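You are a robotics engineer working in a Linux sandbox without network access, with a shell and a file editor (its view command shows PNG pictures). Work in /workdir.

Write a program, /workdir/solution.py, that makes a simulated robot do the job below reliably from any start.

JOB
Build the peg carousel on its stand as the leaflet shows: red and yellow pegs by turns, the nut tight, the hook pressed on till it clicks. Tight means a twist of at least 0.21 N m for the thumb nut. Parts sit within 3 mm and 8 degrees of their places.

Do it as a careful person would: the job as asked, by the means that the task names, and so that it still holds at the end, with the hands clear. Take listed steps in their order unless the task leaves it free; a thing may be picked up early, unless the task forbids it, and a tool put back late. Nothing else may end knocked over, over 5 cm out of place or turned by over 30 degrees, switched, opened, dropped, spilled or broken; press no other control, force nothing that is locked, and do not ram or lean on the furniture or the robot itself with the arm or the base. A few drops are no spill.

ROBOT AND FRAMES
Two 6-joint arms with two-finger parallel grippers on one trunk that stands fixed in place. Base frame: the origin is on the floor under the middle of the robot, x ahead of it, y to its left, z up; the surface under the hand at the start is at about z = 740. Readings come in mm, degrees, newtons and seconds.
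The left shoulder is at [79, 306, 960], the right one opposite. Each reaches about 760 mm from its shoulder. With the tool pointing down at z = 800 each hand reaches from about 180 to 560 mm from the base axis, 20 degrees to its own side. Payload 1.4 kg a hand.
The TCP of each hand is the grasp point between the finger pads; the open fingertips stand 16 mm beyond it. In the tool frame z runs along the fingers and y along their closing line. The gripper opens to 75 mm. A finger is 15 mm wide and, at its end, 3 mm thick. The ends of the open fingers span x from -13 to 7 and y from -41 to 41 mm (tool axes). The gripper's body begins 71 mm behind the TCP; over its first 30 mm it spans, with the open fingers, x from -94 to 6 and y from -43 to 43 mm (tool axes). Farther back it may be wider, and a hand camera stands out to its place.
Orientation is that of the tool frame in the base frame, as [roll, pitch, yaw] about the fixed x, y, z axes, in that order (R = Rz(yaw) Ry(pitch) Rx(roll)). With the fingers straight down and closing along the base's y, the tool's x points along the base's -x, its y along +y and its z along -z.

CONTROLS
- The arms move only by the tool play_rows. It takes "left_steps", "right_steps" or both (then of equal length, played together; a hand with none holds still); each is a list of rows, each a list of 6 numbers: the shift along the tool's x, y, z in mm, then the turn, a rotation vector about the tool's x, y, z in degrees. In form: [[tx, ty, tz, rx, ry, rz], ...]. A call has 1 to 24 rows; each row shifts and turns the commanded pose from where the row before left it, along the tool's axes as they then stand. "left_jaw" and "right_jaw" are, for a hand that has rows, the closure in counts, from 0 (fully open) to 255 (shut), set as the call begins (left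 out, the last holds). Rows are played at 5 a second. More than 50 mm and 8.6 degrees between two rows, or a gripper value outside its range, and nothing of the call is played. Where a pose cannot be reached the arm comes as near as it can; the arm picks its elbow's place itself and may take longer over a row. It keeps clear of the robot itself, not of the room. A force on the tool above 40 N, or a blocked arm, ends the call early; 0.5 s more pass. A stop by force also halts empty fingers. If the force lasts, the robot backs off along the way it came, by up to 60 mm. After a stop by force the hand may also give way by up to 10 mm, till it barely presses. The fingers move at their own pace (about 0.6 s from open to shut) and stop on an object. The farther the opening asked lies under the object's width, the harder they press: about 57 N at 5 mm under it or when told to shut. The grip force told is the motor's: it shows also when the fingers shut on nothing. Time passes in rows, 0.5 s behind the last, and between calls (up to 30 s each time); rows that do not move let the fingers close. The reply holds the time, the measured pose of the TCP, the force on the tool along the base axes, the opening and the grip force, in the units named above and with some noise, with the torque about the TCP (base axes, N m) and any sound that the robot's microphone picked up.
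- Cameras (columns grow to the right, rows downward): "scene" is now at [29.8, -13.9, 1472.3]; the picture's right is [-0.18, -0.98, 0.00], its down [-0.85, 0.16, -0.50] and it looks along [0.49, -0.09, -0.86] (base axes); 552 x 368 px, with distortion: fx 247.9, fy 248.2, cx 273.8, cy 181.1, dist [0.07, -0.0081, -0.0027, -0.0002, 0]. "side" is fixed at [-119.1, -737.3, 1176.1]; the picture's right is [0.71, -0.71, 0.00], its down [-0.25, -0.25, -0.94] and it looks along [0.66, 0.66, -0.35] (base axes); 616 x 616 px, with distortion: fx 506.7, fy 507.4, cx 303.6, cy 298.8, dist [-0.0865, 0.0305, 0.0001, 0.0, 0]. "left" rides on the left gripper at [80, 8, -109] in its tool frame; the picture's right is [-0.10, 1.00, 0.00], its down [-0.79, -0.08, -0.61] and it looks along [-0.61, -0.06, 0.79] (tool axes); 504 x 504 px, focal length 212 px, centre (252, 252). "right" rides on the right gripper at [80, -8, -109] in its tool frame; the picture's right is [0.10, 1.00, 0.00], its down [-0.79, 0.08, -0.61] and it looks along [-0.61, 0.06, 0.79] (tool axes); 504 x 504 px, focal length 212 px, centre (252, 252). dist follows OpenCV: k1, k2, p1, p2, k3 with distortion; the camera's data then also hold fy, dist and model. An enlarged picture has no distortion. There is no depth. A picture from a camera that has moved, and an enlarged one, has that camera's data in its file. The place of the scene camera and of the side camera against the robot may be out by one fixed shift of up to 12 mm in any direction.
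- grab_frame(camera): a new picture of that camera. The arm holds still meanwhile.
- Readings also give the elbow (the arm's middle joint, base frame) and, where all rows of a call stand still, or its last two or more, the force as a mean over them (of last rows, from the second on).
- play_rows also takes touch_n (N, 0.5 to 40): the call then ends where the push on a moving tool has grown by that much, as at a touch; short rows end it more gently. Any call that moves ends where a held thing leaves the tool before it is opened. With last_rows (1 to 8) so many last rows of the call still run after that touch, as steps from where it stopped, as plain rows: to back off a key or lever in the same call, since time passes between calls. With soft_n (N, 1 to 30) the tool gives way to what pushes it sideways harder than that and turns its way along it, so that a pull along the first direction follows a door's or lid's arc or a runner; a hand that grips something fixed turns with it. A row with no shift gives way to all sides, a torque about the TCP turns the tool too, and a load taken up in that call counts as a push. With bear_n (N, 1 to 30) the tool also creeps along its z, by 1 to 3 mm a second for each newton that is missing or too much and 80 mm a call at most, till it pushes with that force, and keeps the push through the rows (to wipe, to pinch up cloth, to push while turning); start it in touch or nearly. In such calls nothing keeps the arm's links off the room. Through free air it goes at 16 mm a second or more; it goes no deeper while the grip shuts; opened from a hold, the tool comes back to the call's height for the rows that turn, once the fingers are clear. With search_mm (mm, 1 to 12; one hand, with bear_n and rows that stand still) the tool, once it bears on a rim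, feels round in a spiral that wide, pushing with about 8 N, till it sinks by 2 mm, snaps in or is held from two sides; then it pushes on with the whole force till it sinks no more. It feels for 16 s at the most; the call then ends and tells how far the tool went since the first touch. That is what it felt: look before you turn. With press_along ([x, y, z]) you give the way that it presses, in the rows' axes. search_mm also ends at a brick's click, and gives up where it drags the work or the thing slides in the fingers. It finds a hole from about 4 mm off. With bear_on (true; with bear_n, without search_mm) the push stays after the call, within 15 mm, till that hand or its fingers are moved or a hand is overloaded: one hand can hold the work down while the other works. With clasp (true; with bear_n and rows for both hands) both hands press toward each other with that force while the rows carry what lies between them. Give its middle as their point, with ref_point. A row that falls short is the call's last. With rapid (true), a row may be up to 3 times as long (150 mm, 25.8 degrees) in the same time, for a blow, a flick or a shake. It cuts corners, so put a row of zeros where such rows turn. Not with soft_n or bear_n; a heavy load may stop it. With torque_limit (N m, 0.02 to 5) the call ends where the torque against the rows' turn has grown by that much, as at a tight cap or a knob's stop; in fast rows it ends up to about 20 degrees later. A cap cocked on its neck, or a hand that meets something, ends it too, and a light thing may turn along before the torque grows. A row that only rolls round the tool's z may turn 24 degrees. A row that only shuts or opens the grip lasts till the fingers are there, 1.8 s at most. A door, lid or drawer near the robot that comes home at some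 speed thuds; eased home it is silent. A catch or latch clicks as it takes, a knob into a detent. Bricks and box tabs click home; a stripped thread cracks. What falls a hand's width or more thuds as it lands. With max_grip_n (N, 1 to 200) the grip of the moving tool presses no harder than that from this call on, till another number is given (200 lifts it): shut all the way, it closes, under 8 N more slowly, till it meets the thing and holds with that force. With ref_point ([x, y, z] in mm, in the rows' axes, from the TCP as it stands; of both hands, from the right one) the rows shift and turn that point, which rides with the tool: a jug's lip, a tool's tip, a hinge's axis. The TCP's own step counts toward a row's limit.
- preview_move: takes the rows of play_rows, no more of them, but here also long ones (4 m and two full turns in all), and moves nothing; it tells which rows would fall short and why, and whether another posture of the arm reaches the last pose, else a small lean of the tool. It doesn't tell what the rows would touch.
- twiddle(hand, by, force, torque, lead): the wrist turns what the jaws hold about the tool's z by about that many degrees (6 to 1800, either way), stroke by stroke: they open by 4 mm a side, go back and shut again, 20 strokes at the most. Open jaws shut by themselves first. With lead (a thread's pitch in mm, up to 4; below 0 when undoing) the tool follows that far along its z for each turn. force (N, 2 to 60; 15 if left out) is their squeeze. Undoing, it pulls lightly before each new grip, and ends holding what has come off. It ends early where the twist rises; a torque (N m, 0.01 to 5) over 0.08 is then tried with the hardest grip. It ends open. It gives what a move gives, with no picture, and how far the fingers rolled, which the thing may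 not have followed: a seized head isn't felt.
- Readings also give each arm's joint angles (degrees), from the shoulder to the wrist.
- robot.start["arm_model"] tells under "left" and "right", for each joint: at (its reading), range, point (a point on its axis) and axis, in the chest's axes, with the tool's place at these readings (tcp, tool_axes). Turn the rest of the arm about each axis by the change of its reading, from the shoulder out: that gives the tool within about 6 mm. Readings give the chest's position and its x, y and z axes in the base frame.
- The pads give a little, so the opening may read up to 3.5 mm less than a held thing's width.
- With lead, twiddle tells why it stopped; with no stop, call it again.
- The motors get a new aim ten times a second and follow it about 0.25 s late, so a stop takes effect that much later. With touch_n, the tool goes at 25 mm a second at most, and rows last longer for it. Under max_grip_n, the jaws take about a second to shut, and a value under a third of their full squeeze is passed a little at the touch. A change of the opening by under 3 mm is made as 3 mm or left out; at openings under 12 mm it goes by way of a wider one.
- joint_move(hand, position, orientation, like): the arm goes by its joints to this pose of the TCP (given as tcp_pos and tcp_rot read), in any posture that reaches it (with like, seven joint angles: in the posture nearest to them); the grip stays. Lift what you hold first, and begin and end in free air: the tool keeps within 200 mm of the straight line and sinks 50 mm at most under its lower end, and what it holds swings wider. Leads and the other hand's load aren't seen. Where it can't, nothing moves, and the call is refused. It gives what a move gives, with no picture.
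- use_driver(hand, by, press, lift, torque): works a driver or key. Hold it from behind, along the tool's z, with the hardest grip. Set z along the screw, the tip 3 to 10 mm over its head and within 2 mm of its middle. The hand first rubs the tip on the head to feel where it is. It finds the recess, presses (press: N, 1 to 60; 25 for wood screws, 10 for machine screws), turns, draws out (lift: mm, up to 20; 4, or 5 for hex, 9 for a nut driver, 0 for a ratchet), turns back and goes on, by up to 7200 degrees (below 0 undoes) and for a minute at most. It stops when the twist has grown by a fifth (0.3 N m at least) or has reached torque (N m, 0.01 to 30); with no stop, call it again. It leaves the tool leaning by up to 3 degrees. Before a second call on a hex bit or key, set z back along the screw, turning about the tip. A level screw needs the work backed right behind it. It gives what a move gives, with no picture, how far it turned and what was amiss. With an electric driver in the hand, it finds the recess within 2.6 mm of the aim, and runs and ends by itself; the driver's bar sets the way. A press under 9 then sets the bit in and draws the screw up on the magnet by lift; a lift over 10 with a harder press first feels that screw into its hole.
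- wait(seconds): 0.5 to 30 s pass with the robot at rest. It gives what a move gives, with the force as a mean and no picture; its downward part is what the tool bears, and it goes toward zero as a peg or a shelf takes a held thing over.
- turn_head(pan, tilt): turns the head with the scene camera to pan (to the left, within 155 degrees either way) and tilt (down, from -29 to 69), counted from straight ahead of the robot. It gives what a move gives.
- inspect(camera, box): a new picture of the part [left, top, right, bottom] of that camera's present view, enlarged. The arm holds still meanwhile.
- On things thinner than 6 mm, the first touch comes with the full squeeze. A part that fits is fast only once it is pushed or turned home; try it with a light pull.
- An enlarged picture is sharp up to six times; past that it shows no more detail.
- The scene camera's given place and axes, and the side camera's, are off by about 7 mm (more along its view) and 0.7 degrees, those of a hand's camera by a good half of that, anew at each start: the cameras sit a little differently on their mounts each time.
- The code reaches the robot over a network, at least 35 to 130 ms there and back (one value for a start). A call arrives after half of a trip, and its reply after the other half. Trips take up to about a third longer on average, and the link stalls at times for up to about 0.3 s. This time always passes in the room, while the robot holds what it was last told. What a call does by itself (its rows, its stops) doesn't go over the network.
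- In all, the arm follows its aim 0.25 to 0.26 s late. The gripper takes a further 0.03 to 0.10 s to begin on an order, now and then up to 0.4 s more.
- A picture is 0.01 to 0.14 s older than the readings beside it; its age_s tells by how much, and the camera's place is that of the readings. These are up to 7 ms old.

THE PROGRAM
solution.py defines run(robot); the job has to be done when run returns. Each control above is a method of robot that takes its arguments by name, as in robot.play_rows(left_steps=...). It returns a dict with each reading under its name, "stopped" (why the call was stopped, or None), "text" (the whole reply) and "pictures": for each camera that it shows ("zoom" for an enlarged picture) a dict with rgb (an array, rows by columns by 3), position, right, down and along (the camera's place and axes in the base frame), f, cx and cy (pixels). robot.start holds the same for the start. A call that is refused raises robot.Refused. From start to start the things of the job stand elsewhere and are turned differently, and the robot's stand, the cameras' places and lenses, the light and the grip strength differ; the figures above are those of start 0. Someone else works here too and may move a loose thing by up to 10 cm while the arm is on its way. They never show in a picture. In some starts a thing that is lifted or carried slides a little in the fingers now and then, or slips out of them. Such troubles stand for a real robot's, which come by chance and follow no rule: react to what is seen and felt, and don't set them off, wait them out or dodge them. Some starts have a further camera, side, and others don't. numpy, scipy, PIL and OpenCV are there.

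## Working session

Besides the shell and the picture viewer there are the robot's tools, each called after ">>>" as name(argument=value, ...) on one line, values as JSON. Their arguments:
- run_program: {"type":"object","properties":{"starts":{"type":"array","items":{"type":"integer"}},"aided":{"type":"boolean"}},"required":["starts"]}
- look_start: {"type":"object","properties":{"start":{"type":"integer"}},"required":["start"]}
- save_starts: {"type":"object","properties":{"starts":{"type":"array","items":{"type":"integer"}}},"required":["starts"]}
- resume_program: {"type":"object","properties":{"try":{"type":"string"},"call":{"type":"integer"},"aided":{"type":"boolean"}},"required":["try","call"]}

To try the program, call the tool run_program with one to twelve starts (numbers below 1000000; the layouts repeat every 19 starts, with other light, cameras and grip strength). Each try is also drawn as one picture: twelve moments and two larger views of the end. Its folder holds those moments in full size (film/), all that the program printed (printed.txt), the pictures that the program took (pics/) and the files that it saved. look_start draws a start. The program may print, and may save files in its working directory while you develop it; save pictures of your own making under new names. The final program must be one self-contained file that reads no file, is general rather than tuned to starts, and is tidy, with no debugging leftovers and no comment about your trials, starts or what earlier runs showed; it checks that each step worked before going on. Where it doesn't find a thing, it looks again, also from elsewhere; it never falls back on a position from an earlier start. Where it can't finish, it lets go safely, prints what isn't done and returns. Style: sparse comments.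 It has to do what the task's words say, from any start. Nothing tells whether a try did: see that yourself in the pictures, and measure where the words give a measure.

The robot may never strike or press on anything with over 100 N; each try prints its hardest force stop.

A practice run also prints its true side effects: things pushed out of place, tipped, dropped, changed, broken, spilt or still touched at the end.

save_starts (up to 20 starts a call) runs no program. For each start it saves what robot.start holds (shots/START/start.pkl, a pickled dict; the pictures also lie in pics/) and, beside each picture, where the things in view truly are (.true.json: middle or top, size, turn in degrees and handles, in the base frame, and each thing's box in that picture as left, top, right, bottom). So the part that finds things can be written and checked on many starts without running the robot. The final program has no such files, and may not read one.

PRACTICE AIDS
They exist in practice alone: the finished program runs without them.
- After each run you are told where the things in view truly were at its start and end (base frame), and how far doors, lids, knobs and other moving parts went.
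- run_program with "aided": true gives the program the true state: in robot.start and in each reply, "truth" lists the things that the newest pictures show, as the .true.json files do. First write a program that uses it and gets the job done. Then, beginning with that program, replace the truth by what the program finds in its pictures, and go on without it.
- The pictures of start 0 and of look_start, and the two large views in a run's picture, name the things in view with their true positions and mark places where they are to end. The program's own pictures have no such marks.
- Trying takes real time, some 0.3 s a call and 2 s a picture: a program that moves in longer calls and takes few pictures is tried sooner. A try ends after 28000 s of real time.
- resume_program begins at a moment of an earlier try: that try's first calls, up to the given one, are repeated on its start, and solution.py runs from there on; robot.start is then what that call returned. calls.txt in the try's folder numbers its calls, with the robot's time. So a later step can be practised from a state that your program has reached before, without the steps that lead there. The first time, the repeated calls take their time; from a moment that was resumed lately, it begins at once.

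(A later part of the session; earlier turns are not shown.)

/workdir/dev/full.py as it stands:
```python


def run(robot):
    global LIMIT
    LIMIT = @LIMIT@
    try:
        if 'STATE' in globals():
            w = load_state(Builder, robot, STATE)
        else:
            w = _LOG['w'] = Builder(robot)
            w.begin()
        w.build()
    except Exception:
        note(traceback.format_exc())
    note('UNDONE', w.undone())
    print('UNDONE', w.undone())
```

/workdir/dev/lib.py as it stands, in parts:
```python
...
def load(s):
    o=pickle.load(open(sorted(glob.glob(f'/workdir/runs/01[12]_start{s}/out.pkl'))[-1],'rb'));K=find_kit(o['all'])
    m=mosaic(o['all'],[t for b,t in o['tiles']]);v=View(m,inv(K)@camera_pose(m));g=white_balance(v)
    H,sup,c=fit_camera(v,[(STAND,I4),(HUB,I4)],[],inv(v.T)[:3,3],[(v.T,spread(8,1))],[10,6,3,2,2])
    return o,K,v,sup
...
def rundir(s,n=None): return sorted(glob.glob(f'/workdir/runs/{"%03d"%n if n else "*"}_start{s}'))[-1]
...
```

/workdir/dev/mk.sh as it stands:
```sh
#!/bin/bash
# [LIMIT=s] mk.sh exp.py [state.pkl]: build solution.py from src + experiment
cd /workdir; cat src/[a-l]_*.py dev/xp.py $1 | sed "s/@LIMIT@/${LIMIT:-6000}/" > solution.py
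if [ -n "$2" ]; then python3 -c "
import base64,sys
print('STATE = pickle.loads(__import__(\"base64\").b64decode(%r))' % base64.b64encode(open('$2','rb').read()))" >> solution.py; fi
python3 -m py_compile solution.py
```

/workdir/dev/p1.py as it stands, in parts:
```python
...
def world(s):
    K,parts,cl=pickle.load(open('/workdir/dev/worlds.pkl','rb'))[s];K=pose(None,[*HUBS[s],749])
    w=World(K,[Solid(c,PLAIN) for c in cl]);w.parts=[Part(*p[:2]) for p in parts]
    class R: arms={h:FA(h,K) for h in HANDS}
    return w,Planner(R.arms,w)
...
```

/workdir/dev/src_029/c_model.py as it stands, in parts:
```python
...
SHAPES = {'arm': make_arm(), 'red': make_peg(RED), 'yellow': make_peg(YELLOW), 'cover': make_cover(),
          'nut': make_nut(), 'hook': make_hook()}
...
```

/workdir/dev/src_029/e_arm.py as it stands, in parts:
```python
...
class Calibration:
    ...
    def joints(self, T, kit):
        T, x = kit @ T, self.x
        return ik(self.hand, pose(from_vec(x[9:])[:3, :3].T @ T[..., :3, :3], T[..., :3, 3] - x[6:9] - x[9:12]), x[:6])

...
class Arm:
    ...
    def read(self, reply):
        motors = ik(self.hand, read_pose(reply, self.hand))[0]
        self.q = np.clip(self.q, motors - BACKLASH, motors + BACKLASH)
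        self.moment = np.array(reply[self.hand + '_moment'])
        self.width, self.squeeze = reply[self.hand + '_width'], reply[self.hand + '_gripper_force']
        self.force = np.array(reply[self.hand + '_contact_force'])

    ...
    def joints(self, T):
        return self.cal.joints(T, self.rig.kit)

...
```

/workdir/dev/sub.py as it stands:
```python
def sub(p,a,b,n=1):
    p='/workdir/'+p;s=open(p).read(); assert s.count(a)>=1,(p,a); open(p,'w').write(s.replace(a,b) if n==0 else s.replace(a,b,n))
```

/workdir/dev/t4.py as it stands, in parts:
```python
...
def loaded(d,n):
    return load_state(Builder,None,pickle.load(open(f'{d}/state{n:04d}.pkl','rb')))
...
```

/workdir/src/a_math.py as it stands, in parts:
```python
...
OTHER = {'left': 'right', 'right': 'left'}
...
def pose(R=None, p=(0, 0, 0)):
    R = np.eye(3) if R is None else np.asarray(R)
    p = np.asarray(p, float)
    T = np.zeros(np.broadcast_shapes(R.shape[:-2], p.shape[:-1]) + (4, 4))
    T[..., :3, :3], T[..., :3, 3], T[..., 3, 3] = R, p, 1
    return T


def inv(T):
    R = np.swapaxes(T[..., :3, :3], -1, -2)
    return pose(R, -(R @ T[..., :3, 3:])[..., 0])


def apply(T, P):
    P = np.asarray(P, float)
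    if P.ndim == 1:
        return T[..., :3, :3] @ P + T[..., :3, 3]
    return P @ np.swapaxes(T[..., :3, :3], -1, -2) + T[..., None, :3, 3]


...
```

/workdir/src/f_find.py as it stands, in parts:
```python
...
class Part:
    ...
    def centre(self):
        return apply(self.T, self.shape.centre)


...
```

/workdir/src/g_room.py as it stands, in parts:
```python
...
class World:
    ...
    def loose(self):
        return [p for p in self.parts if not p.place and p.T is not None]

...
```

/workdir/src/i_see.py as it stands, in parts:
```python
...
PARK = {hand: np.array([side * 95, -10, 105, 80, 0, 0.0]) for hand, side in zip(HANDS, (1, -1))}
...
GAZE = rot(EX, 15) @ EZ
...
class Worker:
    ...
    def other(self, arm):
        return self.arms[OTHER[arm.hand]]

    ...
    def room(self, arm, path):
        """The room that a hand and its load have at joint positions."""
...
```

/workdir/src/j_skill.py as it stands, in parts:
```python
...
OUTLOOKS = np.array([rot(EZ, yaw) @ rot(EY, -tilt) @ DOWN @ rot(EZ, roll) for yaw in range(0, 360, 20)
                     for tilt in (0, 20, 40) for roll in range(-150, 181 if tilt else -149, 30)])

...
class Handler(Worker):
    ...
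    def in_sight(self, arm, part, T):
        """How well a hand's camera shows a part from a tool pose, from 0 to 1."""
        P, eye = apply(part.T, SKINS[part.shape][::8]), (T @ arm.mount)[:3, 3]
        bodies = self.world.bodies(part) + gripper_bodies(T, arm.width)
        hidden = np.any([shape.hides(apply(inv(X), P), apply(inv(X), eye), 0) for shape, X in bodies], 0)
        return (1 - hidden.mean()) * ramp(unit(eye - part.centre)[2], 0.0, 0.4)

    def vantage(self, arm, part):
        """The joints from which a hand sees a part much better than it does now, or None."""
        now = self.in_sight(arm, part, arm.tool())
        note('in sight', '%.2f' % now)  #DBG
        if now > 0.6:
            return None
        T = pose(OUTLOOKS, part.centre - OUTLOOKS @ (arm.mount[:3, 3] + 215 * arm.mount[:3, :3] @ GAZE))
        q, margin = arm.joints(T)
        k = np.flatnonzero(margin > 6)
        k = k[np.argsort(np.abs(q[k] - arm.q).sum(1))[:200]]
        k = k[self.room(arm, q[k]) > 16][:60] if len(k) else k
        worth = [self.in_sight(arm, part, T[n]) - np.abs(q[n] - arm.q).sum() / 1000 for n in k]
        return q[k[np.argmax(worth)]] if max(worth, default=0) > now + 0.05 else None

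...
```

```bash
cd /workdir; export OMP_NUM_THREADS=1; cat > dev/t7.py <<'E'
exec(open('/workdir/dev/t4.py').read().split("if __name__")[0])
print(len(OUTLOOKS))
for s,n0 in ((4,1054),(4,1125),(9,1037),(7,955)):
    d=rundir(str(s),29);L=open(d+'/out.txt').read().split('\n');states=sorted(int(f[-8:-4]) for f in glob.glob(d+'/state*.pkl'))
    for l in L:
        if ' examine ' in l and int(l.split()[0])==n0:
            x=l.split();n=int(x[0]);st=max(k for k in states if k<=n);v=pickle.load(open(d+'/'+x[-1][1:-1]+'.pkl','rb'))
            w=loaded(d,st);c=apply(v['bodies'][0][1],SHAPES[x[3]].centre)
            part=min((p for p in w.world.loose() if p.kind==x[3]),key=lambda p:np.linalg.norm(p.centre-c),default=None)
            hand=[y for y in L if ' look ' in y and int(y.split()[0])<=n][-1].split()[3];arm=w.arms[hand];arm.width=45
            arm.q=arm.joints(v['T']@inv(arm.mount))[0];w.other(arm).q=PARK[OTHER[hand]]
            T = pose(OUTLOOKS, part.centre - OUTLOOKS @ (arm.mount[:3, 3] + 215 * arm.mount[:3, :3] @ GAZE))
            q, margin = arm.joints(T);k=np.flatnonzero(margin>6);r=w.room(arm,q[k]);k=k[r>16]
            S=np.array([w.in_sight(arm,part,T[n]) for n in k]);D=np.abs(q[k]-arm.q).sum(1);o=np.argsort(D)
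            print(s,n,part.centre.round(),hand,arm.q.round(),len(r),len(k),'\n',S[o][:60:2].round(1),'\n',D[o][:60:2].round(),S.max(),D[S>0.7].min(initial=999))
E
python3 dev/t7.py
```

```text
450Traceback (most recent call last):
  File "/workdir/dev/t7.py", line 15, in <module>
    print(s,n,part.centre.round(),hand,arm.q.round(),len(r),len(k),'\n',S[o][:60:2].round(1),'\n',D[o][:60:2].round(),S.max(),D[S>0.7].min(initial=999))
                                                                                                                      ~~~~~^^
    return umr_maximum(a, axis, None, out, keepdims, initial, where)
ValueError: zero-size array to reduction operation maximum which has no identity
```

```bash
cd /workdir; export OMP_NUM_THREADS=1; sed -i 's/S.max(),/S.max(initial=0),np.percentile(r,[50,90,100]),/' dev/t7.py; python3 dev/t7.py
```

```text
450Traceback (most recent call last):
  File "/workdir/dev/t7.py", line 15, in <module>
    print(s,n,part.centre.round(),hand,arm.q.round(),len(r),len(k),'\n',S[o][:60:2].round(1),'\n',D[o][:60:2].round(),S.max(initial=0),np.percentile(r,[50,90,100]),D[S>0.7].min(initial=999))
                                                                                                                                       ~~~~~~~~~~~~~^^^^^^^^^^^^^^^
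    return _quantile_unchecked(
        a, q, axis, out, overwrite_input, method, keepdims, weights)
    return _ureduce(a,
                    func=_quantile_ureduce_func,
    ...<5 lines>...
                    overwrite_input=overwrite_input,
                    method=method)
    r = func(a, **kwargs)
    result = _quantile(arr,
                       quantiles=q,
    ...<2 lines>...
                       out=out,
                       weights=wgt)
    slices_having_nans = np.isnan(arr[-1, ...])
                                  ~~~^^^^^^^^^
IndexError: index -1 is out of bounds for axis 0 with size 0
```

```bash
cd /workdir; export OMP_NUM_THREADS=1; sed -i 's/np.percentile(r,\[50,90,100\]),/margin.max(),/' dev/t7.py; python3 dev/t7.py
```

```text
450
4 1054 [  96. -276.   14.] left [-65.  67.  53.  16. -53. -40.] 0 0 
 [] 
 [] 0.0 -12.89750810632961 999.0
4 1125 [ -55. -210.   38.] left [-63.  53.  74.  18. -48. -46.] 43 37 
 [0.8 0.8 0.9 0.9 0.8 0.9 0.8 0.7 0.7 0.7 0.8 0.8 0.8 0.6 0.8 0.6 0.8 0.9 0.8] 
 [ 69.  97.  98. 111. 116. 123. 133. 141. 150. 157. 166. 175. 187. 197. 204. 210. 253. 268. 278.] 0.9482758620689655 61.836095932270965 69.43044622813181
9 1037 [-125. -210.   38.] left [-73.  62.  59.  18. -62. -53.] 41 37 
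 [0.9 0.9 0.8 0.9 0.8 0.8 0.7 0.8 0.7 0.8 0.9 0.7 0.7 0.9 0.8 0.8 0.9 0.7 0.7] 
 [ 87. 118. 130. 136. 144. 148. 154. 161. 179. 183. 187. 207. 208. 222. 245. 266. 279. 285. 332.] 0.8793103448275862 57.25007453969285 87.24888050605244
7 955 [ -55. -211.   38.] left [-64.  52.  68.  26. -45. -49.] 52 44 
 [0.7 0.8 0.8 0.8 0.9 0.8 0.9 0.8 0.8 0.8 0.7 0.8 0.8 0.7 0.8 0.7 0.6 0.9 0.8 0.7 1.  0.8] 
 [ 66.  70.  83. 111. 117. 133. 134. 142. 145. 157. 159. 160. 167. 178. 185. 190. 209. 229. 239. 247. 251. 273.] 1.0 64.97453841242805 65.57085943568455
```

```bash
cd /workdir; export OMP_NUM_THREADS=1; cat > /tmp/e.py <<'E'
exec(open('/workdir/dev/sub.py').read())
sub('src/j_skill.py','for tilt in (0, 20, 40) for roll','for tilt in (0, 20, 40, 60) for roll')
sub('src/j_skill.py','''        T = pose(OUTLOOKS, part.centre - OUTLOOKS @ (arm.mount[:3, 3] + 215 * arm.mount[:3, :3] @ GAZE))
''','''        T = np.concatenate([pose(OUTLOOKS, part.centre - OUTLOOKS @ apply(arm.mount, far * GAZE)) for far in (215, 280)])
''')
sub('src/j_skill.py','''        worth = [self.in_sight(arm, part, T[n]) - np.abs(q[n] - arm.q).sum() / 1000 for n in k]''','''        worth = [self.in_sight(arm, part, T[n]) - np.abs(q[n] - arm.q).sum() / 1000 - 0.1 * (n >= len(OUTLOOKS)) for n in k]''')
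sub('dev/t7.py',"T = pose(OUTLOOKS, part.centre - OUTLOOKS @ (arm.mount[:3, 3] + 215 * arm.mount[:3, :3] @ GAZE))","T = np.concatenate([pose(OUTLOOKS, part.centre - OUTLOOKS @ apply(arm.mount, far * GAZE)) for far in (215, 280)]);print(w.vantage(arm,part))")
E
python3 /tmp/e.py; python3 dev/t7.py | cut -c1-150; LIMIT=5400 dev/mk.sh dev/full.py
```

```text
666
in sight 0.20
[-42.24  67.05  35.77  40.29   1.48 -64.31]
4 1054 [  96. -276.   14.] left [-65.  67.  53.  16. -53. -40.] 55 3 
 [1. 1.] 
 [143. 238.] 1.0 62.82496088018851 142.7115597014555
in sight 0.43
[-47.81  40.09  87.23  15.57  -2.38 -38.01]
4 1125 [ -55. -210.   38.] left [-63.  53.  74.  18. -48. -46.] 187 89 
 [0.8 0.8 0.9 0.9 0.8 0.9 0.9 0.8 0.8 0.8 0.7 0.8 0.7 0.8 0.8 0.8 0.8 0.7 0.8 0.8 0.8 0.6 0.8 0.6 0.7 0.6 0.6 0.8 0.8 0.8] 
 [ 69.  97.  98. 111. 112. 120. 123. 126. 133. 139. 141. 143. 150. 156. 161. 164. 168. 170. 172. 174. 175. 176. 187. 188. 192. 197. 199. 204. 205. 208
in sight 0.14
[-62.84  54.29  56.45  33.21 -25.56 -37.01]
9 1037 [-125. -210.   38.] left [-73.  62.  59.  18. -62. -53.] 168 110 
 [0.3 0.9 0.4 0.9 0.8 0.3 0.8 0.4 0.9 0.9 0.8 0.8 0.7 0.8 0.9 0.6 0.8 0.7 0.8 0.8 0.8 0.8 0.4 0.9 0.8 0.7 0.7 0.8 0.3 0.7] 
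 [ 35.  87.  92. 110. 120. 124. 130. 135. 138. 144. 146. 148. 154. 159. 164. 172. 177. 179. 183. 186. 189. 191. 197. 201. 205. 207. 208. 212. 212. 215
in sight 0.55
[-60.39  47.54  72.38  23.86 -23.73  -1.67]
7 955 [ -55. -211.   38.] left [-64.  52.  68.  26. -45. -49.] 205 116 
 [0.7 0.8 0.8 0.8 0.8 0.8 0.8 0.9 0.8 0.8 0.8 0.8 0.9 0.8 0.8 0.8 0.8 0.8 0.8 0.8 0.8 0.8 0.8 0.8 0.8 0.8 0.8 0.7 0.8 0.8] 
 [ 60.  66.  72.  79.  84. 104. 108. 116. 119. 124. 129. 133. 134. 136. 142. 145. 147. 152. 157. 158. 159. 160. 161. 164. 164. 168. 173. 178. 180. 183
```

>>> run_program(starts=[26,30,33,35,37,20,21,24,34,28,27,23], aided=true)

```text
start 26: the program ran to its end; ended at 2422 s after 1584 calls; force stops 0; side effects: none; picture: runs/030_start26/film.png
truly, at the start (base frame, mm): carousel arm middle [375.0, 316.0, 763.0], turned -90.0 degrees; carousel arm middle [421.0, 316.0, 763.0], turned -90.0 degrees; carousel arm middle [649.0, 410.0, 752.0], turned -1.0 degrees; carousel arm middle [578.0, 183.0, 755.0], turned 79.0 degrees; carousel arm middle [530.0, 332.0, 760.0], turned -3.0 degrees; carousel arm middle [412.0, 160.0, 755.0], turned 166.0 degrees; hub cover middle [638.0, -228.0, 757.0], turned 93.0 degrees; red hanging peg middle [513.0, -78.0, 781.0], turned -9.0 degrees; red hanging peg middle [527.0, -246.0, 781.0], turned 131.0 degrees; red hanging peg middle [455.0, -270.0, 787.0], turned -90.0 degrees; yellow hanging peg middle [415.0, -128.0, 781.0], turned -179.0 degrees; yellow hanging peg middle [385.0, -220.0, 787.0], turned -90.0 degrees; yellow hanging peg middle [385.0, -270.0, 787.0], turned -90.0 degrees; thumb nut middle [600.0, -150.0, 754.0], turned -90.0 degrees; swivel hook middle [584.0, -91.0, 756.0], turned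 31.0 degrees
truly, at the end (base frame, mm): carousel arm middle [577.0, 9.0, 811.0], turned -31.0 degrees; carousel arm middle [511.0, 129.0, 811.0], turned 90.0 degrees; carousel arm middle [508.0, -28.0, 811.0], turned -92.0 degrees; carousel arm middle [443.0, 91.0, 811.0], turned 150.0 degrees; carousel arm middle [441.0, 13.0, 811.0], turned -151.0 degrees; carousel arm middle [578.0, 89.0, 811.0], turned 30.0 degrees; hub cover middle [511.0, 50.0, 830.0], turned -40.0 degrees; red hanging peg middle [404.0, 113.0, 800.0], turned -31.0 degrees; red hanging peg middle [507.0, -73.0, 800.0], turned 88.0 degrees; red hanging peg middle [617.0, 112.0, 800.0], turned -151.0 degrees; yellow hanging peg middle [402.0, -10.0, 800.0], turned -151.0 degrees; yellow hanging peg middle [615.0, -14.0, 800.0], turned 149.0 degrees; yellow hanging peg middle [512.0, 174.0, 800.0], turned -91.0 degrees; thumb nut middle [510.0, 50.0, 843.0], turned -125.0 degrees; swivel hook middle [510.0, 50.0, 891.0], turned 68.0 degrees; carousel hub middle [510.0, 50.0, 828.0], turned -91.0 degrees
UNDONE []

start 30: the program ran to its end; ended at 2076 s after 1379 calls; force stops 0; side effects: none; picture: runs/030_start30/film.png
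truly, at the start (base frame, mm): carousel arm middle [464.0, 186.0, 755.0], turned -161.0 degrees; carousel arm middle [421.0, 316.0, 763.0], turned -90.0 degrees; carousel arm middle [467.0, 316.0, 763.0], turned -90.0 degrees; carousel arm middle [513.0, 316.0, 763.0], turned -90.0 degrees; carousel arm middle [612.0, 165.0, 755.0], turned -10.0 degrees; carousel arm middle [641.0, 322.0, 750.0], turned -179.0 degrees; hub cover middle [640.0, -265.0, 757.0], turned 86.0 degrees; red hanging peg middle [511.0, -80.0, 781.0], turned -161.0 degrees; red hanging peg middle [492.0, -233.0, 781.0], turned -106.0 degrees; red hanging peg middle [455.0, -270.0, 787.0], turned -90.0 degrees; yellow hanging peg middle [370.0, -73.0, 781.0], turned -156.0 degrees; yellow hanging peg middle [383.0, -224.0, 757.0], turned -98.0 degrees; yellow hanging peg middle [385.0, -270.0, 787.0], turned -90.0 degrees; thumb nut middle [612.0, -94.0, 754.0], turned -139.0 degrees; swivel hook middle [560.0, -173.0, 756.0], turned 75.0 degrees; carousel hub middle [510.0, 50.0, 828.0], turned -90.0 degrees
truly, at the end (base frame, mm): carousel arm middle [580.0, 86.0, 811.0], turned 26.0 degrees; carousel arm middle [514.0, 129.0, 811.0], turned 86.0 degrees; carousel arm middle [576.0, 7.0, 811.0], turned -34.0 degrees; carousel arm middle [507.0, -29.0, 811.0], turned -93.0 degrees; carousel arm middle [441.0, 13.0, 811.0], turned -152.0 degrees; carousel arm middle [444.0, 93.0, 811.0], turned 146.0 degrees; hub cover middle [511.0, 50.0, 830.0], turned 114.0 degrees; red hanging peg middle [406.0, 117.0, 800.0], turned -34.0 degrees; red hanging peg middle [505.0, -73.0, 800.0], turned -93.0 degrees; red hanging peg middle [620.0, 107.0, 800.0], turned -154.0 degrees; yellow hanging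 peg middle [401.0, -8.0, 800.0], turned -152.0 degrees; yellow hanging peg middle [614.0, -17.0, 800.0], turned 148.0 degrees; yellow hanging peg middle [516.0, 173.0, 800.0], turned -94.0 degrees; thumb nut middle [510.0, 50.0, 843.0], turned -118.0 degrees; swivel hook middle [510.0, 50.0, 891.0], turned 148.0 degrees
UNDONE []

start 33: the program ran to its end; ended at 2690 s after 1584 calls; force stops 0; side effects: none; picture: runs/030_start33/film.png
truly, at the start (base frame, mm): carousel arm middle [425.0, 216.0, 763.0], turned -90.0 degrees; carousel arm middle [499.0, 263.0, 760.0], turned 111.0 degrees; carousel arm middle [566.0, 76.0, 755.0], turned -21.0 degrees; carousel arm middle [563.0, 216.0, 763.0], turned -90.0 degrees; carousel arm middle [609.0, 216.0, 763.0], turned -90.0 degrees; carousel arm middle [711.0, 178.0, 759.0], turned -109.0 degrees; hub cover middle [675.0, -337.0, 757.0], turned 167.0 degrees; red hanging peg middle [504.0, -163.0, 781.0], turned 48.0 degrees; red hanging peg middle [535.0, -319.0, 781.0], turned -147.0 degrees; red hanging peg middle [505.0, -370.0, 787.0], turned -90.0 degrees; yellow hanging peg middle [460.0, -256.0, 781.0], turned 106.0 degrees; yellow hanging peg middle [376.0, -322.0, 758.0], turned -180.0 degrees; yellow hanging peg middle [464.0, -359.0, 781.0], turned -103.0 degrees; thumb nut middle [643.0, -216.0, 754.0], turned -58.0 degrees; swivel hook middle [628.0, -156.0, 756.0], turned -153.0 degrees
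truly, at the end (base frame, mm): carousel arm middle [628.0, -11.0, 811.0], turned 30.0 degrees; carousel arm middle [408.0, 114.0, 755.0], turned 84.0 degrees; carousel arm middle [577.0, -302.0, 759.0], turned -95.0 degrees; carousel arm middle [563.0, 216.0, 763.0], turned -90.0 degrees; carousel arm middle [609.0, 216.0, 763.0], turned -90.0 degrees; carousel arm middle [716.0, 177.0, 757.0], turned -103.0 degrees; hub cover middle [675.0, -337.0, 757.0], turned 167.0 degrees; red hanging peg middle [504.0, -163.0, 781.0], turned 48.0 degrees; red hanging peg middle [535.0, -319.0, 781.0], turned -147.0 degrees; red hanging peg middle [505.0, -370.0, 787.0], turned -90.0 degrees; yellow hanging peg middle [460.0, -256.0, 781.0], turned 106.0 degrees; yellow hanging peg middle [370.0, -316.0, 757.0], turned -180.0 degrees; yellow hanging peg middle [464.0, -359.0, 781.0], turned -103.0 degrees; thumb nut middle [643.0, -216.0, 754.0], turned -58.0 degrees; swivel hook middle [628.0, -156.0, 757.0], turned -153.0 degrees; grey work board middle [540.0, -50.0, 775.0], turned -90.0 degrees
UNDONE ['5 x arm not in place', '3 x red not in place', '3 x yellow not in place', '1 x cover not in place', '1 x nut not in place', '1 x hook not in place']

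start 35: the program ran to its end; ended at 1924 s after 1290 calls; force stops 0; side effects: none; picture: runs/030_start35/film.png
truly, at the start (base frame, mm): carousel arm middle [521.0, 160.0, 755.0], turned 6.0 degrees; carousel arm middle [425.0, 249.0, 762.0], turned 145.0 degrees; carousel arm middle [646.0, 121.0, 755.0], turned -74.0 degrees; carousel arm middle [473.0, 366.0, 755.0], turned -177.0 degrees; carousel arm middle [566.0, 253.0, 763.0], turned 30.0 degrees; carousel arm middle [671.0, 320.0, 762.0], turned -93.0 degrees; hub cover middle [635.0, -300.0, 757.0], turned -90.0 degrees; red hanging peg middle [489.0, -149.0, 781.0], turned -17.0 degrees; red hanging peg middle [537.0, -264.0, 781.0], turned -23.0 degrees; red hanging peg middle [554.0, -353.0, 781.0], turned -63.0 degrees; yellow hanging peg middle [458.0, -231.0, 781.0], turned 9.0 degrees; yellow hanging peg middle [392.0, -247.0, 781.0], turned -67.0 degrees; yellow hanging peg middle [435.0, -320.0, 787.0], turned -90.0 degrees; thumb nut middle [650.0, -200.0, 754.0], turned -90.0 degrees; swivel hook middle [630.0, -107.0, 756.0], turned 166.0 degrees; carousel hub middle [560.0, 0.0, 828.0], turned -90.0 degrees
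truly, at the end (base frame, mm): carousel arm middle [627.0, -41.0, 811.0], turned -32.0 degrees; carousel arm middle [561.0, 79.0, 811.0], turned 90.0 degrees; carousel arm middle [492.0, 40.0, 811.0], turned 150.0 degrees; carousel arm middle [629.0, 38.0, 811.0], turned 29.0 degrees; carousel arm middle [560.0, -79.0, 811.0], turned -90.0 degrees; carousel arm middle [492.0, -39.0, 811.0], turned -149.0 degrees; hub cover middle [560.0, 0.0, 830.0], turned 142.0 degrees; red hanging peg middle [560.0, -124.0, 800.0], turned -90.0 degrees; red hanging peg middle [668.0, 60.0, 800.0], turned 29.0 degrees; red hanging peg middle [453.0, 62.0, 800.0], turned -30.0 degrees; yellow hanging peg middle [560.0, 123.0, 800.0], turned 90.0 degrees; yellow hanging peg middle [453.0, -61.0, 800.0], turned 30.0 degrees; yellow hanging peg middle [665.0, -65.0, 800.0], turned -31.0 degrees; thumb nut middle [560.0, 0.0, 843.0], turned -88.0 degrees; swivel hook middle [560.0, 0.0, 891.0], turned 148.0 degrees
UNDONE []

start 37: the program ran to its end; ended at 2197 s after 1439 calls; force stops 0; side effects: none; picture: runs/030_start37/film.png
truly, at the start (base frame, mm): carousel arm middle [375.0, 216.0, 763.0], turned -90.0 degrees; carousel arm middle [421.0, 216.0, 763.0], turned -90.0 degrees; carousel arm middle [486.0, 269.0, 762.0], turned -112.0 degrees; carousel arm middle [695.0, 293.0, 751.0], turned 94.0 degrees; carousel arm middle [579.0, 171.0, 758.0], turned -177.0 degrees; carousel arm middle [538.0, 101.0, 755.0], turned 3.0 degrees; hub cover middle [585.0, -350.0, 757.0], turned -90.0 degrees; red hanging peg middle [455.0, -270.0, 787.0], turned -90.0 degrees; red hanging peg middle [434.0, -324.0, 781.0], turned 178.0 degrees; red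 hanging peg middle [440.0, -438.0, 781.0], turned 99.0 degrees; yellow hanging peg middle [397.0, -216.0, 781.0], turned 135.0 degrees; yellow hanging peg middle [385.0, -320.0, 787.0], turned -90.0 degrees; yellow hanging peg middle [359.0, -396.0, 781.0], turned -109.0 degrees; thumb nut middle [600.0, -250.0, 754.0], turned -90.0 degrees; swivel hook middle [530.0, -250.0, 789.0], turned -90.0 degrees
truly, at the end (base frame, mm): carousel arm middle [578.0, -90.0, 811.0], turned -31.0 degrees; carousel arm middle [510.0, 29.0, 811.0], turned 90.0 degrees; carousel arm middle [578.0, -10.0, 811.0], turned 30.0 degrees; carousel arm middle [772.0, 347.0, 751.0], turned 72.0 degrees; carousel arm middle [442.0, -88.0, 811.0], turned -150.0 degrees; carousel arm middle [511.0, -128.0, 811.0], turned -89.0 degrees; hub cover middle [585.0, -350.0, 757.0], turned -90.0 degrees; red hanging peg middle [455.0, -270.0, 787.0], turned -90.0 degrees; red hanging peg middle [434.0, -323.0, 781.0], turned 178.0 degrees; red hanging peg middle [440.0, -438.0, 781.0], turned 99.0 degrees; yellow hanging peg middle [397.0, -216.0, 781.0], turned 135.0 degrees; yellow hanging peg middle [385.0, -320.0, 787.0], turned -90.0 degrees; yellow hanging peg middle [359.0, -396.0, 781.0], turned -109.0 degrees; thumb nut middle [600.0, -250.0, 754.0], turned -90.0 degrees; swivel hook middle [530.0, -250.0, 789.0], turned -90.0 degrees; orange t-shirt middle [706.0, 468.0, 772.0], its own corners (two of the hem, then the upper outer ends) [[710.0, 389.0, 741.0], [702.0, 461.0, 741.0], [804.0, 517.0, 741.0], [629.0, 413.0, 741.0]], the middle of its top edge [729.0, 552.0, 745.0], 20% lying open
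UNDONE ['1 x arm not in place', '3 x red not in place', '3 x yellow not in place', '1 x cover not in place', '1 x nut not in place', '1 x hook not in place']

start 20: the program ran to its end; ended at 1740 s after 1155 calls; force stops 0; side effects: none; picture: runs/030_start20/film.png
truly, at the start (base frame, mm): carousel arm middle [375.0, 166.0, 763.0], turned -90.0 degrees; carousel arm middle [507.0, 264.0, 755.0], turned 80.0 degrees; carousel arm middle [428.0, 28.0, 755.0], turned 158.0 degrees; carousel arm middle [604.0, 33.0, 755.0], turned 108.0 degrees; carousel arm middle [559.0, 166.0, 763.0], turned -90.0 degrees; carousel arm middle [633.0, 169.0, 762.0], turned -120.0 degrees; hub cover middle [653.0, -416.0, 757.0], turned 12.0 degrees; red hanging peg middle [480.0, -263.0, 781.0], turned -1.0 degrees; red hanging peg middle [505.0, -351.0, 781.0], turned 27.0 degrees; red hanging peg middle [514.0, -432.0, 781.0], turned -89.0 degrees; yellow hanging peg middle [439.0, -238.0, 781.0], turned 43.0 degrees; yellow hanging peg middle [360.0, -375.0, 781.0], turned -81.0 degrees; yellow hanging peg middle [358.0, -413.0, 781.0], turned -159.0 degrees; thumb nut middle [588.0, -279.0, 754.0], turned -133.0 degrees; swivel hook middle [569.0, -199.0, 756.0], turned -168.0 degrees; carousel hub middle [510.0, -100.0, 828.0], turned -90.0 degrees
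truly, at the end (base frame, mm): carousel arm middle [577.0, -141.0, 811.0], turned -32.0 degrees; carousel arm middle [508.0, -178.0, 811.0], turned -91.0 degrees; carousel arm middle [579.0, -62.0, 811.0], turned 29.0 degrees; carousel arm middle [443.0, -59.0, 811.0], turned 149.0 degrees; carousel arm middle [512.0, -21.0, 811.0], turned 89.0 degrees; carousel arm middle [441.0, -138.0, 811.0], turned -151.0 degrees; hub cover middle [510.0, -100.0, 830.0], turned 13.0 degrees; red hanging peg middle [618.0, -40.0, 800.0], turned -151.0 degrees; red hanging peg middle [405.0, -35.0, 800.0], turned -31.0 degrees; red hanging peg middle [507.0, -223.0, 800.0], turned -91.0 degrees; yellow hanging peg middle [401.0, -160.0, 800.0], turned 29.0 degrees; yellow hanging peg middle [513.0, 24.0, 800.0], turned -91.0 degrees; yellow hanging peg middle [615.0, -166.0, 800.0], turned 148.0 degrees; thumb nut middle [510.0, -100.0, 843.0], turned -115.0 degrees; swivel hook middle [510.0, -100.0, 891.0], turned 130.0 degrees
UNDONE []

start 21: the program ran to its end; ended at 1689 s after 1145 calls; force stops 0; side effects: none; picture: runs/030_start21/film.png
truly, at the start (base frame, mm): carousel arm middle [461.0, 113.0, 755.0], turned -87.0 degrees; carousel arm middle [463.0, 330.0, 758.0], turned 87.0 degrees; carousel arm middle [538.0, 262.0, 763.0], turned -79.0 degrees; carousel arm middle [660.0, 295.0, 763.0], turned 142.0 degrees; carousel arm middle [564.0, 146.0, 755.0], turned 162.0 degrees; carousel arm middle [652.0, 150.0, 755.0], turned -92.0 degrees; hub cover middle [623.0, -317.0, 757.0], turned 103.0 degrees; red hanging peg middle [478.0, -190.0, 781.0], turned -134.0 degrees; red hanging peg middle [505.0, -270.0, 787.0], turned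 -90.0 degrees; red hanging peg middle [532.0, -389.0, 781.0], turned -82.0 degrees; yellow hanging peg middle [408.0, -196.0, 781.0], turned 49.0 degrees; yellow hanging peg middle [462.0, -277.0, 781.0], turned -4.0 degrees; yellow hanging peg middle [413.0, -359.0, 781.0], turned -4.0 degrees; thumb nut middle [625.0, -170.0, 754.0], turned -170.0 degrees; swivel hook middle [557.0, -222.0, 757.0], turned -175.0 degrees
truly, at the end (base frame, mm): carousel arm middle [629.0, 38.0, 811.0], turned 29.0 degrees; carousel arm middle [627.0, -41.0, 811.0], turned -31.0 degrees; carousel arm middle [558.0, -79.0, 811.0], turned -92.0 degrees; carousel arm middle [493.0, 40.0, 811.0], turned 150.0 degrees; carousel arm middle [562.0, 78.0, 811.0], turned 89.0 degrees; carousel arm middle [492.0, -39.0, 811.0], turned -150.0 degrees; hub cover middle [561.0, 0.0, 830.0], turned -139.0 degrees; red hanging peg middle [557.0, -123.0, 800.0], turned -92.0 degrees; red hanging peg middle [668.0, 59.0, 800.0], turned -151.0 degrees; red hanging peg middle [454.0, 63.0, 800.0], turned -30.0 degrees; yellow hanging peg middle [666.0, -64.0, 800.0], turned 148.0 degrees; yellow hanging peg middle [453.0, -61.0, 800.0], turned 30.0 degrees; yellow hanging peg middle [562.0, 123.0, 800.0], turned 89.0 degrees; thumb nut middle [560.0, 0.0, 843.0], turned -138.0 degrees; swivel hook middle [560.0, 0.0, 891.0], turned -30.0 degrees
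UNDONE []

start 24: the program ran to its end; ended at 2239 s after 1503 calls; force stops 0; side effects: none; picture: runs/030_start24/film.png
truly, at the start (base frame, mm): carousel arm middle [325.0, 466.0, 763.0], turned -90.0 degrees; carousel arm middle [371.0, 466.0, 763.0], turned -90.0 degrees; carousel arm middle [512.0, 512.0, 762.0], turned -87.0 degrees; carousel arm middle [525.0, 357.0, 755.0], turned 1.0 degrees; carousel arm middle [356.0, 358.0, 755.0], turned 23.0 degrees; carousel arm middle [609.0, 548.0, 750.0], turned -100.0 degrees; hub cover middle [621.0, -96.0, 755.0], turned 118.0 degrees; red hanging peg middle [397.0, 50.0, 781.0], turned -35.0 degrees; red hanging peg middle [444.0, -56.0, 781.0], turned -56.0 degrees; red hanging peg middle [379.0, -138.0, 781.0], turned 116.0 degrees; yellow hanging peg middle [356.0, 54.0, 781.0], turned 149.0 degrees; yellow hanging peg middle [280.0, -63.0, 781.0], turned 1.0 degrees; yellow hanging peg middle [288.0, -134.0, 781.0], turned 13.0 degrees; thumb nut middle [513.0, 28.0, 754.0], turned 73.0 degrees; swivel hook middle [499.0, 76.0, 756.0], turned -20.0 degrees; carousel hub middle [460.0, 200.0, 828.0], turned -90.0 degrees
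truly, at the end (base frame, mm): carousel arm middle [462.0, 278.0, 811.0], turned 89.0 degrees; carousel arm middle [529.0, 238.0, 811.0], turned 30.0 degrees; carousel arm middle [393.0, 241.0, 811.0], turned 148.0 degrees; carousel arm middle [459.0, 121.0, 811.0], turned -91.0 degrees; carousel arm middle [527.0, 159.0, 811.0], turned -31.0 degrees; carousel arm middle [392.0, 161.0, 811.0], turned -150.0 degrees; hub cover middle [461.0, 200.0, 830.0], turned 64.0 degrees; red hanging peg middle [355.0, 264.0, 800.0], turned -32.0 degrees; red hanging peg middle [458.0, 76.0, 800.0], turned -91.0 degrees; red hanging peg middle [568.0, 260.0, 800.0], turned 29.0 degrees; yellow hanging peg middle [463.0, 323.0, 800.0], turned -91.0 degrees; yellow hanging peg middle [565.0, 135.0, 800.0], turned -31.0 degrees; yellow hanging peg middle [353.0, 139.0, 800.0], turned 30.0 degrees; thumb nut middle [460.0, 200.0, 843.0], turned 49.0 degrees; swivel hook middle [460.0, 200.0, 891.0], turned -30.0 degrees
UNDONE []

start 34: the program ran to its end; ended at 1735 s after 1101 calls; force stops 0; side effects: none; picture: runs/030_start34/film.png
truly, at the start (base frame, mm): carousel arm middle [374.0, 311.0, 755.0], turned -178.0 degrees; carousel arm middle [378.0, 415.0, 763.0], turned -90.0 degrees; carousel arm middle [467.0, 416.0, 763.0], turned -90.0 degrees; carousel arm middle [519.0, 304.0, 755.0], turned 152.0 degrees; carousel arm middle [546.0, 448.0, 763.0], turned -80.0 degrees; carousel arm middle [632.0, 450.0, 758.0], turned 132.0 degrees; hub cover middle [743.0, -130.0, 748.0], turned 72.0 degrees; red hanging peg middle [466.0, -16.0, 781.0], turned 10.0 degrees; red hanging peg middle [506.0, -147.0, 781.0], turned 54.0 degrees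; red hanging peg middle [455.0, -170.0, 787.0], turned -90.0 degrees; yellow hanging peg middle [365.0, -26.0, 781.0], turned -56.0 degrees; yellow hanging peg middle [336.0, -100.0, 781.0], turned -15.0 degrees; yellow hanging peg middle [421.0, -208.0, 781.0], turned -89.0 degrees; thumb nut middle [586.0, -68.0, 754.0], turned -124.0 degrees; swivel hook middle [560.0, 52.0, 756.0], turned 97.0 degrees; carousel hub middle [510.0, 150.0, 828.0], turned -90.0 degrees
truly, at the end (base frame, mm): carousel arm middle [578.0, 189.0, 811.0], turned 31.0 degrees; carousel arm middle [577.0, 109.0, 811.0], turned -31.0 degrees; carousel arm middle [509.0, 71.0, 811.0], turned -90.0 degrees; carousel arm middle [510.0, 229.0, 811.0], turned 90.0 degrees; carousel arm middle [443.0, 190.0, 811.0], turned 149.0 degrees; carousel arm middle [442.0, 111.0, 811.0], turned -149.0 degrees; hub cover middle [510.0, 150.0, 830.0], turned 98.0 degrees; red hanging peg middle [404.0, 213.0, 800.0], turned 150.0 degrees; red hanging peg middle [509.0, 26.0, 800.0], turned 88.0 degrees; red hanging peg middle [617.0, 212.0, 800.0], turned -149.0 degrees; yellow hanging peg middle [615.0, 86.0, 800.0], turned 149.0 degrees; yellow hanging peg middle [404.0, 87.0, 800.0], turned 31.0 degrees; yellow hanging peg middle [510.0, 273.0, 800.0], turned -87.0 degrees; thumb nut middle [510.0, 150.0, 843.0], turned -107.0 degrees; swivel hook middle [510.0, 150.0, 891.0], turned 30.0 degrees
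UNDONE []

start 28: the program ran to its end; ended at 2059 s after 1338 calls; force stops 0; side effects: none; picture: runs/030_start28/film.png
truly, at the start (base frame, mm): carousel arm middle [425.0, 266.0, 763.0], turned -90.0 degrees; carousel arm middle [489.0, 262.0, 763.0], turned 101.0 degrees; carousel arm middle [671.0, 133.0, 755.0], turned 86.0 degrees; carousel arm middle [577.0, 374.0, 755.0], turned 60.0 degrees; carousel arm middle [709.0, 291.0, 752.0], turned -27.0 degrees; carousel arm middle [526.0, 130.0, 755.0], turned 173.0 degrees; hub cover middle [678.0, -295.0, 757.0], turned 2.0 degrees; red hanging peg middle [485.0, -189.0, 787.0], turned 125.0 degrees; red hanging peg middle [548.0, -282.0, 781.0], turned -167.0 degrees; red hanging peg middle [545.0, -344.0, 781.0], turned 131.0 degrees; yellow hanging peg middle [466.0, -238.0, 781.0], turned -157.0 degrees; yellow hanging peg middle [378.0, -286.0, 781.0], turned -176.0 degrees; yellow hanging peg middle [405.0, -372.0, 781.0], turned -142.0 degrees; thumb nut middle [650.0, -200.0, 754.0], turned -90.0 degrees; swivel hook middle [570.0, -117.0, 756.0], turned -54.0 degrees; carousel hub middle [560.0, 0.0, 828.0], turned -90.0 degrees
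truly, at the end (base frame, mm): carousel arm middle [626.0, -42.0, 811.0], turned -33.0 degrees; carousel arm middle [558.0, -79.0, 811.0], turned -91.0 degrees; carousel arm middle [560.0, 79.0, 811.0], turned 91.0 degrees; carousel arm middle [491.0, -38.0, 811.0], turned -151.0 degrees; carousel arm middle [492.0, 40.0, 811.0], turned 150.0 degrees; carousel arm middle [629.0, 38.0, 811.0], turned 29.0 degrees; hub cover middle [560.0, 0.0, 830.0], turned 98.0 degrees; red hanging peg middle [667.0, 60.0, 800.0], turned 29.0 degrees; red hanging peg middle [558.0, -123.0, 800.0], turned -91.0 degrees; red hanging peg middle [453.0, 63.0, 800.0], turned 150.0 degrees; yellow hanging peg middle [560.0, 123.0, 800.0], turned -89.0 degrees; yellow hanging peg middle [452.0, -60.0, 800.0], turned -150.0 degrees; yellow hanging peg middle [664.0, -66.0, 800.0], turned -34.0 degrees; thumb nut middle [560.0, 0.0, 843.0], turned -51.0 degrees; swivel hook middle [560.0, 0.0, 891.0], turned 89.0 degrees
UNDONE []

start 27: the program ran to its end; ended at 1959 s after 989 calls; force stops 0; side effects: none; picture: runs/030_start27/film.png
truly, at the start (base frame, mm): carousel arm middle [535.0, 1.0, 755.0], turned -123.0 degrees; carousel arm middle [444.0, 144.0, 763.0], turned -10.0 degrees; carousel arm middle [406.0, 71.0, 755.0], turned -7.0 degrees; carousel arm middle [433.0, 277.0, 753.0], turned 29.0 degrees; carousel arm middle [559.0, 166.0, 763.0], turned -90.0 degrees; carousel arm middle [639.0, 31.0, 755.0], turned -87.0 degrees; hub cover middle [685.0, -369.0, 753.0], turned 87.0 degrees; red hanging peg middle [422.0, -306.0, 781.0], turned 58.0 degrees; red hanging peg middle [468.0, -366.0, 786.0], turned 90.0 degrees; red hanging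 peg middle [423.0, -478.0, 781.0], turned 128.0 degrees; yellow hanging peg middle [381.0, -275.0, 781.0], turned 73.0 degrees; yellow hanging peg middle [385.0, -370.0, 787.0], turned -90.0 degrees; yellow hanging peg middle [385.0, -420.0, 787.0], turned -90.0 degrees; thumb nut middle [548.0, -275.0, 754.0], turned -100.0 degrees; swivel hook middle [510.0, -328.0, 756.0], turned 16.0 degrees; carousel hub middle [510.0, -100.0, 828.0], turned -90.0 degrees
truly, at the end (base frame, mm): carousel arm middle [550.0, 2.0, 755.0], turned -123.0 degrees; carousel arm middle [511.0, -178.0, 811.0], turned -89.0 degrees; carousel arm middle [578.0, -61.0, 811.0], turned 29.0 degrees; carousel arm middle [578.0, -139.0, 811.0], turned -30.0 degrees; carousel arm middle [510.0, -21.0, 811.0], turned 90.0 degrees; carousel arm middle [442.0, -139.0, 811.0], turned -150.0 degrees; hub cover middle [686.0, -369.0, 753.0], turned 87.0 degrees; red hanging peg middle [422.0, -306.0, 781.0], turned 58.0 degrees; red hanging peg middle [471.0, -385.0, 757.0], turned 179.0 degrees; red hanging peg middle [423.0, -478.0, 781.0], turned 128.0 degrees; yellow hanging peg middle [381.0, -275.0, 781.0], turned 73.0 degrees; yellow hanging peg middle [385.0, -370.0, 787.0], turned -90.0 degrees; yellow hanging peg middle [385.0, -420.0, 787.0], turned -90.0 degrees; thumb nut middle [548.0, -275.0, 754.0], turned -100.0 degrees; swivel hook middle [510.0, -328.0, 757.0], turned 15.0 degrees; carousel hub middle [510.0, -100.0, 828.0], turned -90.0 degrees
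UNDONE ['1 x arm not in place', '3 x red not in place', '3 x yellow not in place', '1 x cover not in place', '1 x nut not in place', '1 x hook not in place']

start 23: the program ran to its end; ended at 2326 s after 1474 calls; force stops 0; side effects: none; picture: runs/030_start23/film.png
truly, at the start (base frame, mm): carousel arm middle [388.0, 225.0, 755.0], turned -98.0 degrees; carousel arm middle [642.0, 404.0, 752.0], turned -3.0 degrees; carousel arm middle [436.0, 184.0, 755.0], turned 91.0 degrees; carousel arm middle [605.0, 161.0, 755.0], turned 63.0 degrees; carousel arm middle [504.0, 364.0, 762.0], turned -57.0 degrees; carousel arm middle [386.0, 408.0, 755.0], turned 178.0 degrees; hub cover middle [565.0, -266.0, 757.0], turned 50.0 degrees; red hanging peg middle [494.0, -148.0, 781.0], turned -29.0 degrees; red hanging peg middle [455.0, -220.0, 787.0], turned -90.0 degrees; red hanging peg middle [455.0, -270.0, 787.0], turned -90.0 degrees; yellow hanging peg middle [400.0, -184.0, 786.0], turned 90.0 degrees; yellow hanging peg middle [385.0, -220.0, 787.0], turned -90.0 degrees; yellow hanging peg middle [370.0, -333.0, 781.0], turned -99.0 degrees; thumb nut middle [569.0, -40.0, 754.0], turned 88.0 degrees; swivel hook middle [530.0, -94.0, 756.0], turned -66.0 degrees
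truly, at the end (base frame, mm): carousel arm middle [579.0, 88.0, 811.0], turned 29.0 degrees; carousel arm middle [507.0, -29.0, 811.0], turned -92.0 degrees; carousel arm middle [443.0, 91.0, 811.0], turned 148.0 degrees; carousel arm middle [441.0, 12.0, 811.0], turned -151.0 degrees; carousel arm middle [577.0, 9.0, 811.0], turned -31.0 degrees; carousel arm middle [511.0, 128.0, 811.0], turned 90.0 degrees; hub cover middle [511.0, 50.0, 830.0], turned -18.0 degrees; red hanging peg middle [506.0, -75.0, 800.0], turned 88.0 degrees; red hanging peg middle [618.0, 110.0, 800.0], turned -151.0 degrees; red hanging peg middle [405.0, 115.0, 800.0], turned -33.0 degrees; yellow hanging peg middle [511.0, 173.0, 800.0], turned 89.0 degrees; yellow hanging peg middle [615.0, -15.0, 800.0], turned -32.0 degrees; yellow hanging peg middle [402.0, -9.0, 800.0], turned -151.0 degrees; thumb nut middle [510.0, 50.0, 843.0], turned -24.0 degrees; swivel hook middle [510.0, 50.0, 891.0], turned 128.0 degrees
UNDONE []
```

```bash
cd /workdir; for s in 26 30 33 35 37 20 21 24 34 28 27 23; do echo "== $s: $(grep -c TROUBLE runs/030_start$s/out.txt) $(grep STATE runs/030_start$s/out.txt | tail -1)"; grep TROUBLE runs/030_start$s/out.txt | cut -d' ' -f4- | cut -c1-110 | sort | uniq -c | sort -rn; tail -4 runs/030_start$s/out.txt | grep -E "Error|Trouble" | cut -c1-150; done
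```

```text
== 26: 20 1584 2422s STATE 1584 real 5405 
     14 the fingers missed a part 
      3 a cover does not come up 
      3 a arm is not where it was 
    raise TimeoutError
TimeoutError
== 30: 5 1379 2075s STATE 1379 real 4636 
      2 a cover does not come up 
      1 the fingers do not get round a yellow 
      1 a yellow does not come up 
      1 a arm does not come up 
== 33: 0 1584 2690s STATE 1584 real 5401 
    raise TimeoutError
TimeoutError
== 35: 5 1290 1924s STATE 1290 real 4416 
      2 a cover does not come up 
      1 a yellow does not come up 
      1 a arm is not where it was 
      1 a arm does not come up 
== 37: 37 1434 2178s STATE 1434 real 4300 
     37 a arm is not where it was 
    raise Trouble(f'a {part.kind} is not where it was')
<run_path>.Trouble: a arm is not where it was
== 20: 1 1155 1740s STATE 1155 real 4198 
      1 a cover does not come up 
== 21: 2 1145 1688s STATE 1145 real 3939 
      2 a yellow does not come up 
== 24: 14 1503 2237s STATE 1503 real 5064 
      6 the fingers do not get round a cover 
      6 a cover does not come up 
      1 a nut does not come up 
      1 a cover is not where it was 
== 34: 3 1101 1733s STATE 1101 real 4149 
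      2 a cover does not come up 
      1 a arm is not where it was 
== 28: 4 1338 2058s STATE 1338 real 4727 
      1 the fingers do not get round a arm 
      1 a red does not come up 
      1 a pose is out of reach 
      1 a cover does not come up 
== 27: 13 989 1959s STATE 989 real 3755 
      9 a arm is not where it was 
      3 a arm does not come up 
      1 no arm is seen 
IndexError: too many indices for array: array is 1-dimensional, but 3 were indexed
== 23: 7 1474 2325s STATE 1474 real 5360 
      3 a yellow does not come up 
      2 a arm does not come up 
      1 a hand does not see what the other offers 
      1 a cover does not come up 
```

```bash
cd /workdir; grep -h -B2 "does not come up" runs/030_start{20,21,34,35,23}/out.txt | grep -E " lift " | cut -c1-120 | head -30; echo; grep -h " lift " runs/030_start*/out.txt | python3 -c "
import sys,re,numpy as np
A=np.array([[float(x) for x in re.findall(r'-?\d+\.?\d*',l.split('lift')[1])] for l in sys.stdin]);d=np.linalg.norm(A[:,:3],axis=1);print(len(A),np.percentile(d,[10,50,75,90,95,99,100]).round(1))"; tail -22 runs/030_start27/out.txt | cut -c1-200
```

```text
443 716s lift [ -4.08   1.19 -10.94   0.34   1.21   0.08] [ 3.1 -0.9 -2.6] 
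890 1321s lift [-1.73  3.19 -8.08  0.95  0.51  0.04] [ 0.   0.2 -2.4] 
1079 1600s lift [-0.76  1.82 -9.02  0.62  0.23 -0.04] [ 0.1  1.  -1.5] 
421 684s lift [ -3.55  -0.55 -11.85  -0.21   1.18   0.08] [-0.9  0.5 -2.2] 
467 737s lift [ -4.27  -0.48 -11.65  -0.14   1.33  -0.01] [ 3.5  0.4 -2.8] 
299 498s lift [-2.48 -0.23 -7.39 -0.08  0.84 -0.  ] [-0.7  0.  -1.3] 
463 741s lift [-4.88  0.01 -9.72 -0.02  1.56  0.  ] [-3.2  0.2 -1.8] 
491 776s lift [-3.34  0.31 -7.6   0.12  1.18 -0.03] [ 0.   0.4 -2.5] 
1131 1702s lift [-0.61  1.41 -7.6   0.47  0.16 -0.05] [ 0.4  1.1 -2.2] 
379 719s lift [-1.2  -2.64 -7.68 -0.72  0.3   0.06] [ 2.5  6.3 -2.6] 
436 808s lift [ -3.51  -0.72 -10.09  -0.21   1.     0.01] [-2.5 -0.8 -2.3] 
678 1179s lift [-3.55 -0.06 -6.63 -0.01  1.06  0.  ] [-1.   0.5 -2.9] 
1197 1886s lift [-0.2   0.84 -7.31  0.64  0.28  0.12] [ 0.4  0.5 -2. ] 
1222 1922s lift [-1.31  1.87 -6.11  0.7   0.5   0.  ] [-1.9  1.2 -2. ] 
1223 1924s lift [ -1.46   2.   -11.55   0.71   0.54   0.05] [-3.7  3.5 -1.3] 
1260 1973s lift [-1.45  2.92 -9.28  0.83  0.42  0.08] [ 0.4  1.  -2.3] 

580 [ 0.6  1.9  3.5  5.6  7.8 11.4 56.7]
  File "solution.py", line 3126, in run
    w.build()
    ~~~~~~~^^
  File "solution.py", line 3003, in build
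    self.advance(step)
    ~~~~~~~~~~~~^^^^^^
  File "solution.py", line 2965, in advance
    elif not any(self.free(part) for part in due):
             ~~~^^^^^^^^^^^^^^^^^^^^^^^^^^^^^^^^^
  File "solution.py", line 2965, in <genexpr>
    elif not any(self.free(part) for part in due):
                 ~~~~~~~~~^^^^^^
  File "solution.py", line 2933, in free
    way = plan_slide(self.planner, part)
  File "solution.py", line 1833, in plan_slide
    stops = Stops(planner, grasps, np.array(ends), 30, np.r_[cloud, CAROUSELS[part.kind]])
  File "solution.py", line 1594, in __init__
    n, g = np.nonzero((poses[:, 2, :3] @ grasps.T[:, :3, 2].T < -0.15) & wanted)
                       ~~~~~^^^^^^^^^^
IndexError: too many indices for array: array is 1-dimensional, but 3 were indexed
 
989 1959s UNDONE ['1 x arm not in place', '3 x red not in place', '3 x yellow not in place', '1 x cover not in place', '1 x nut not in place', '1 x hook not in place'] 
```

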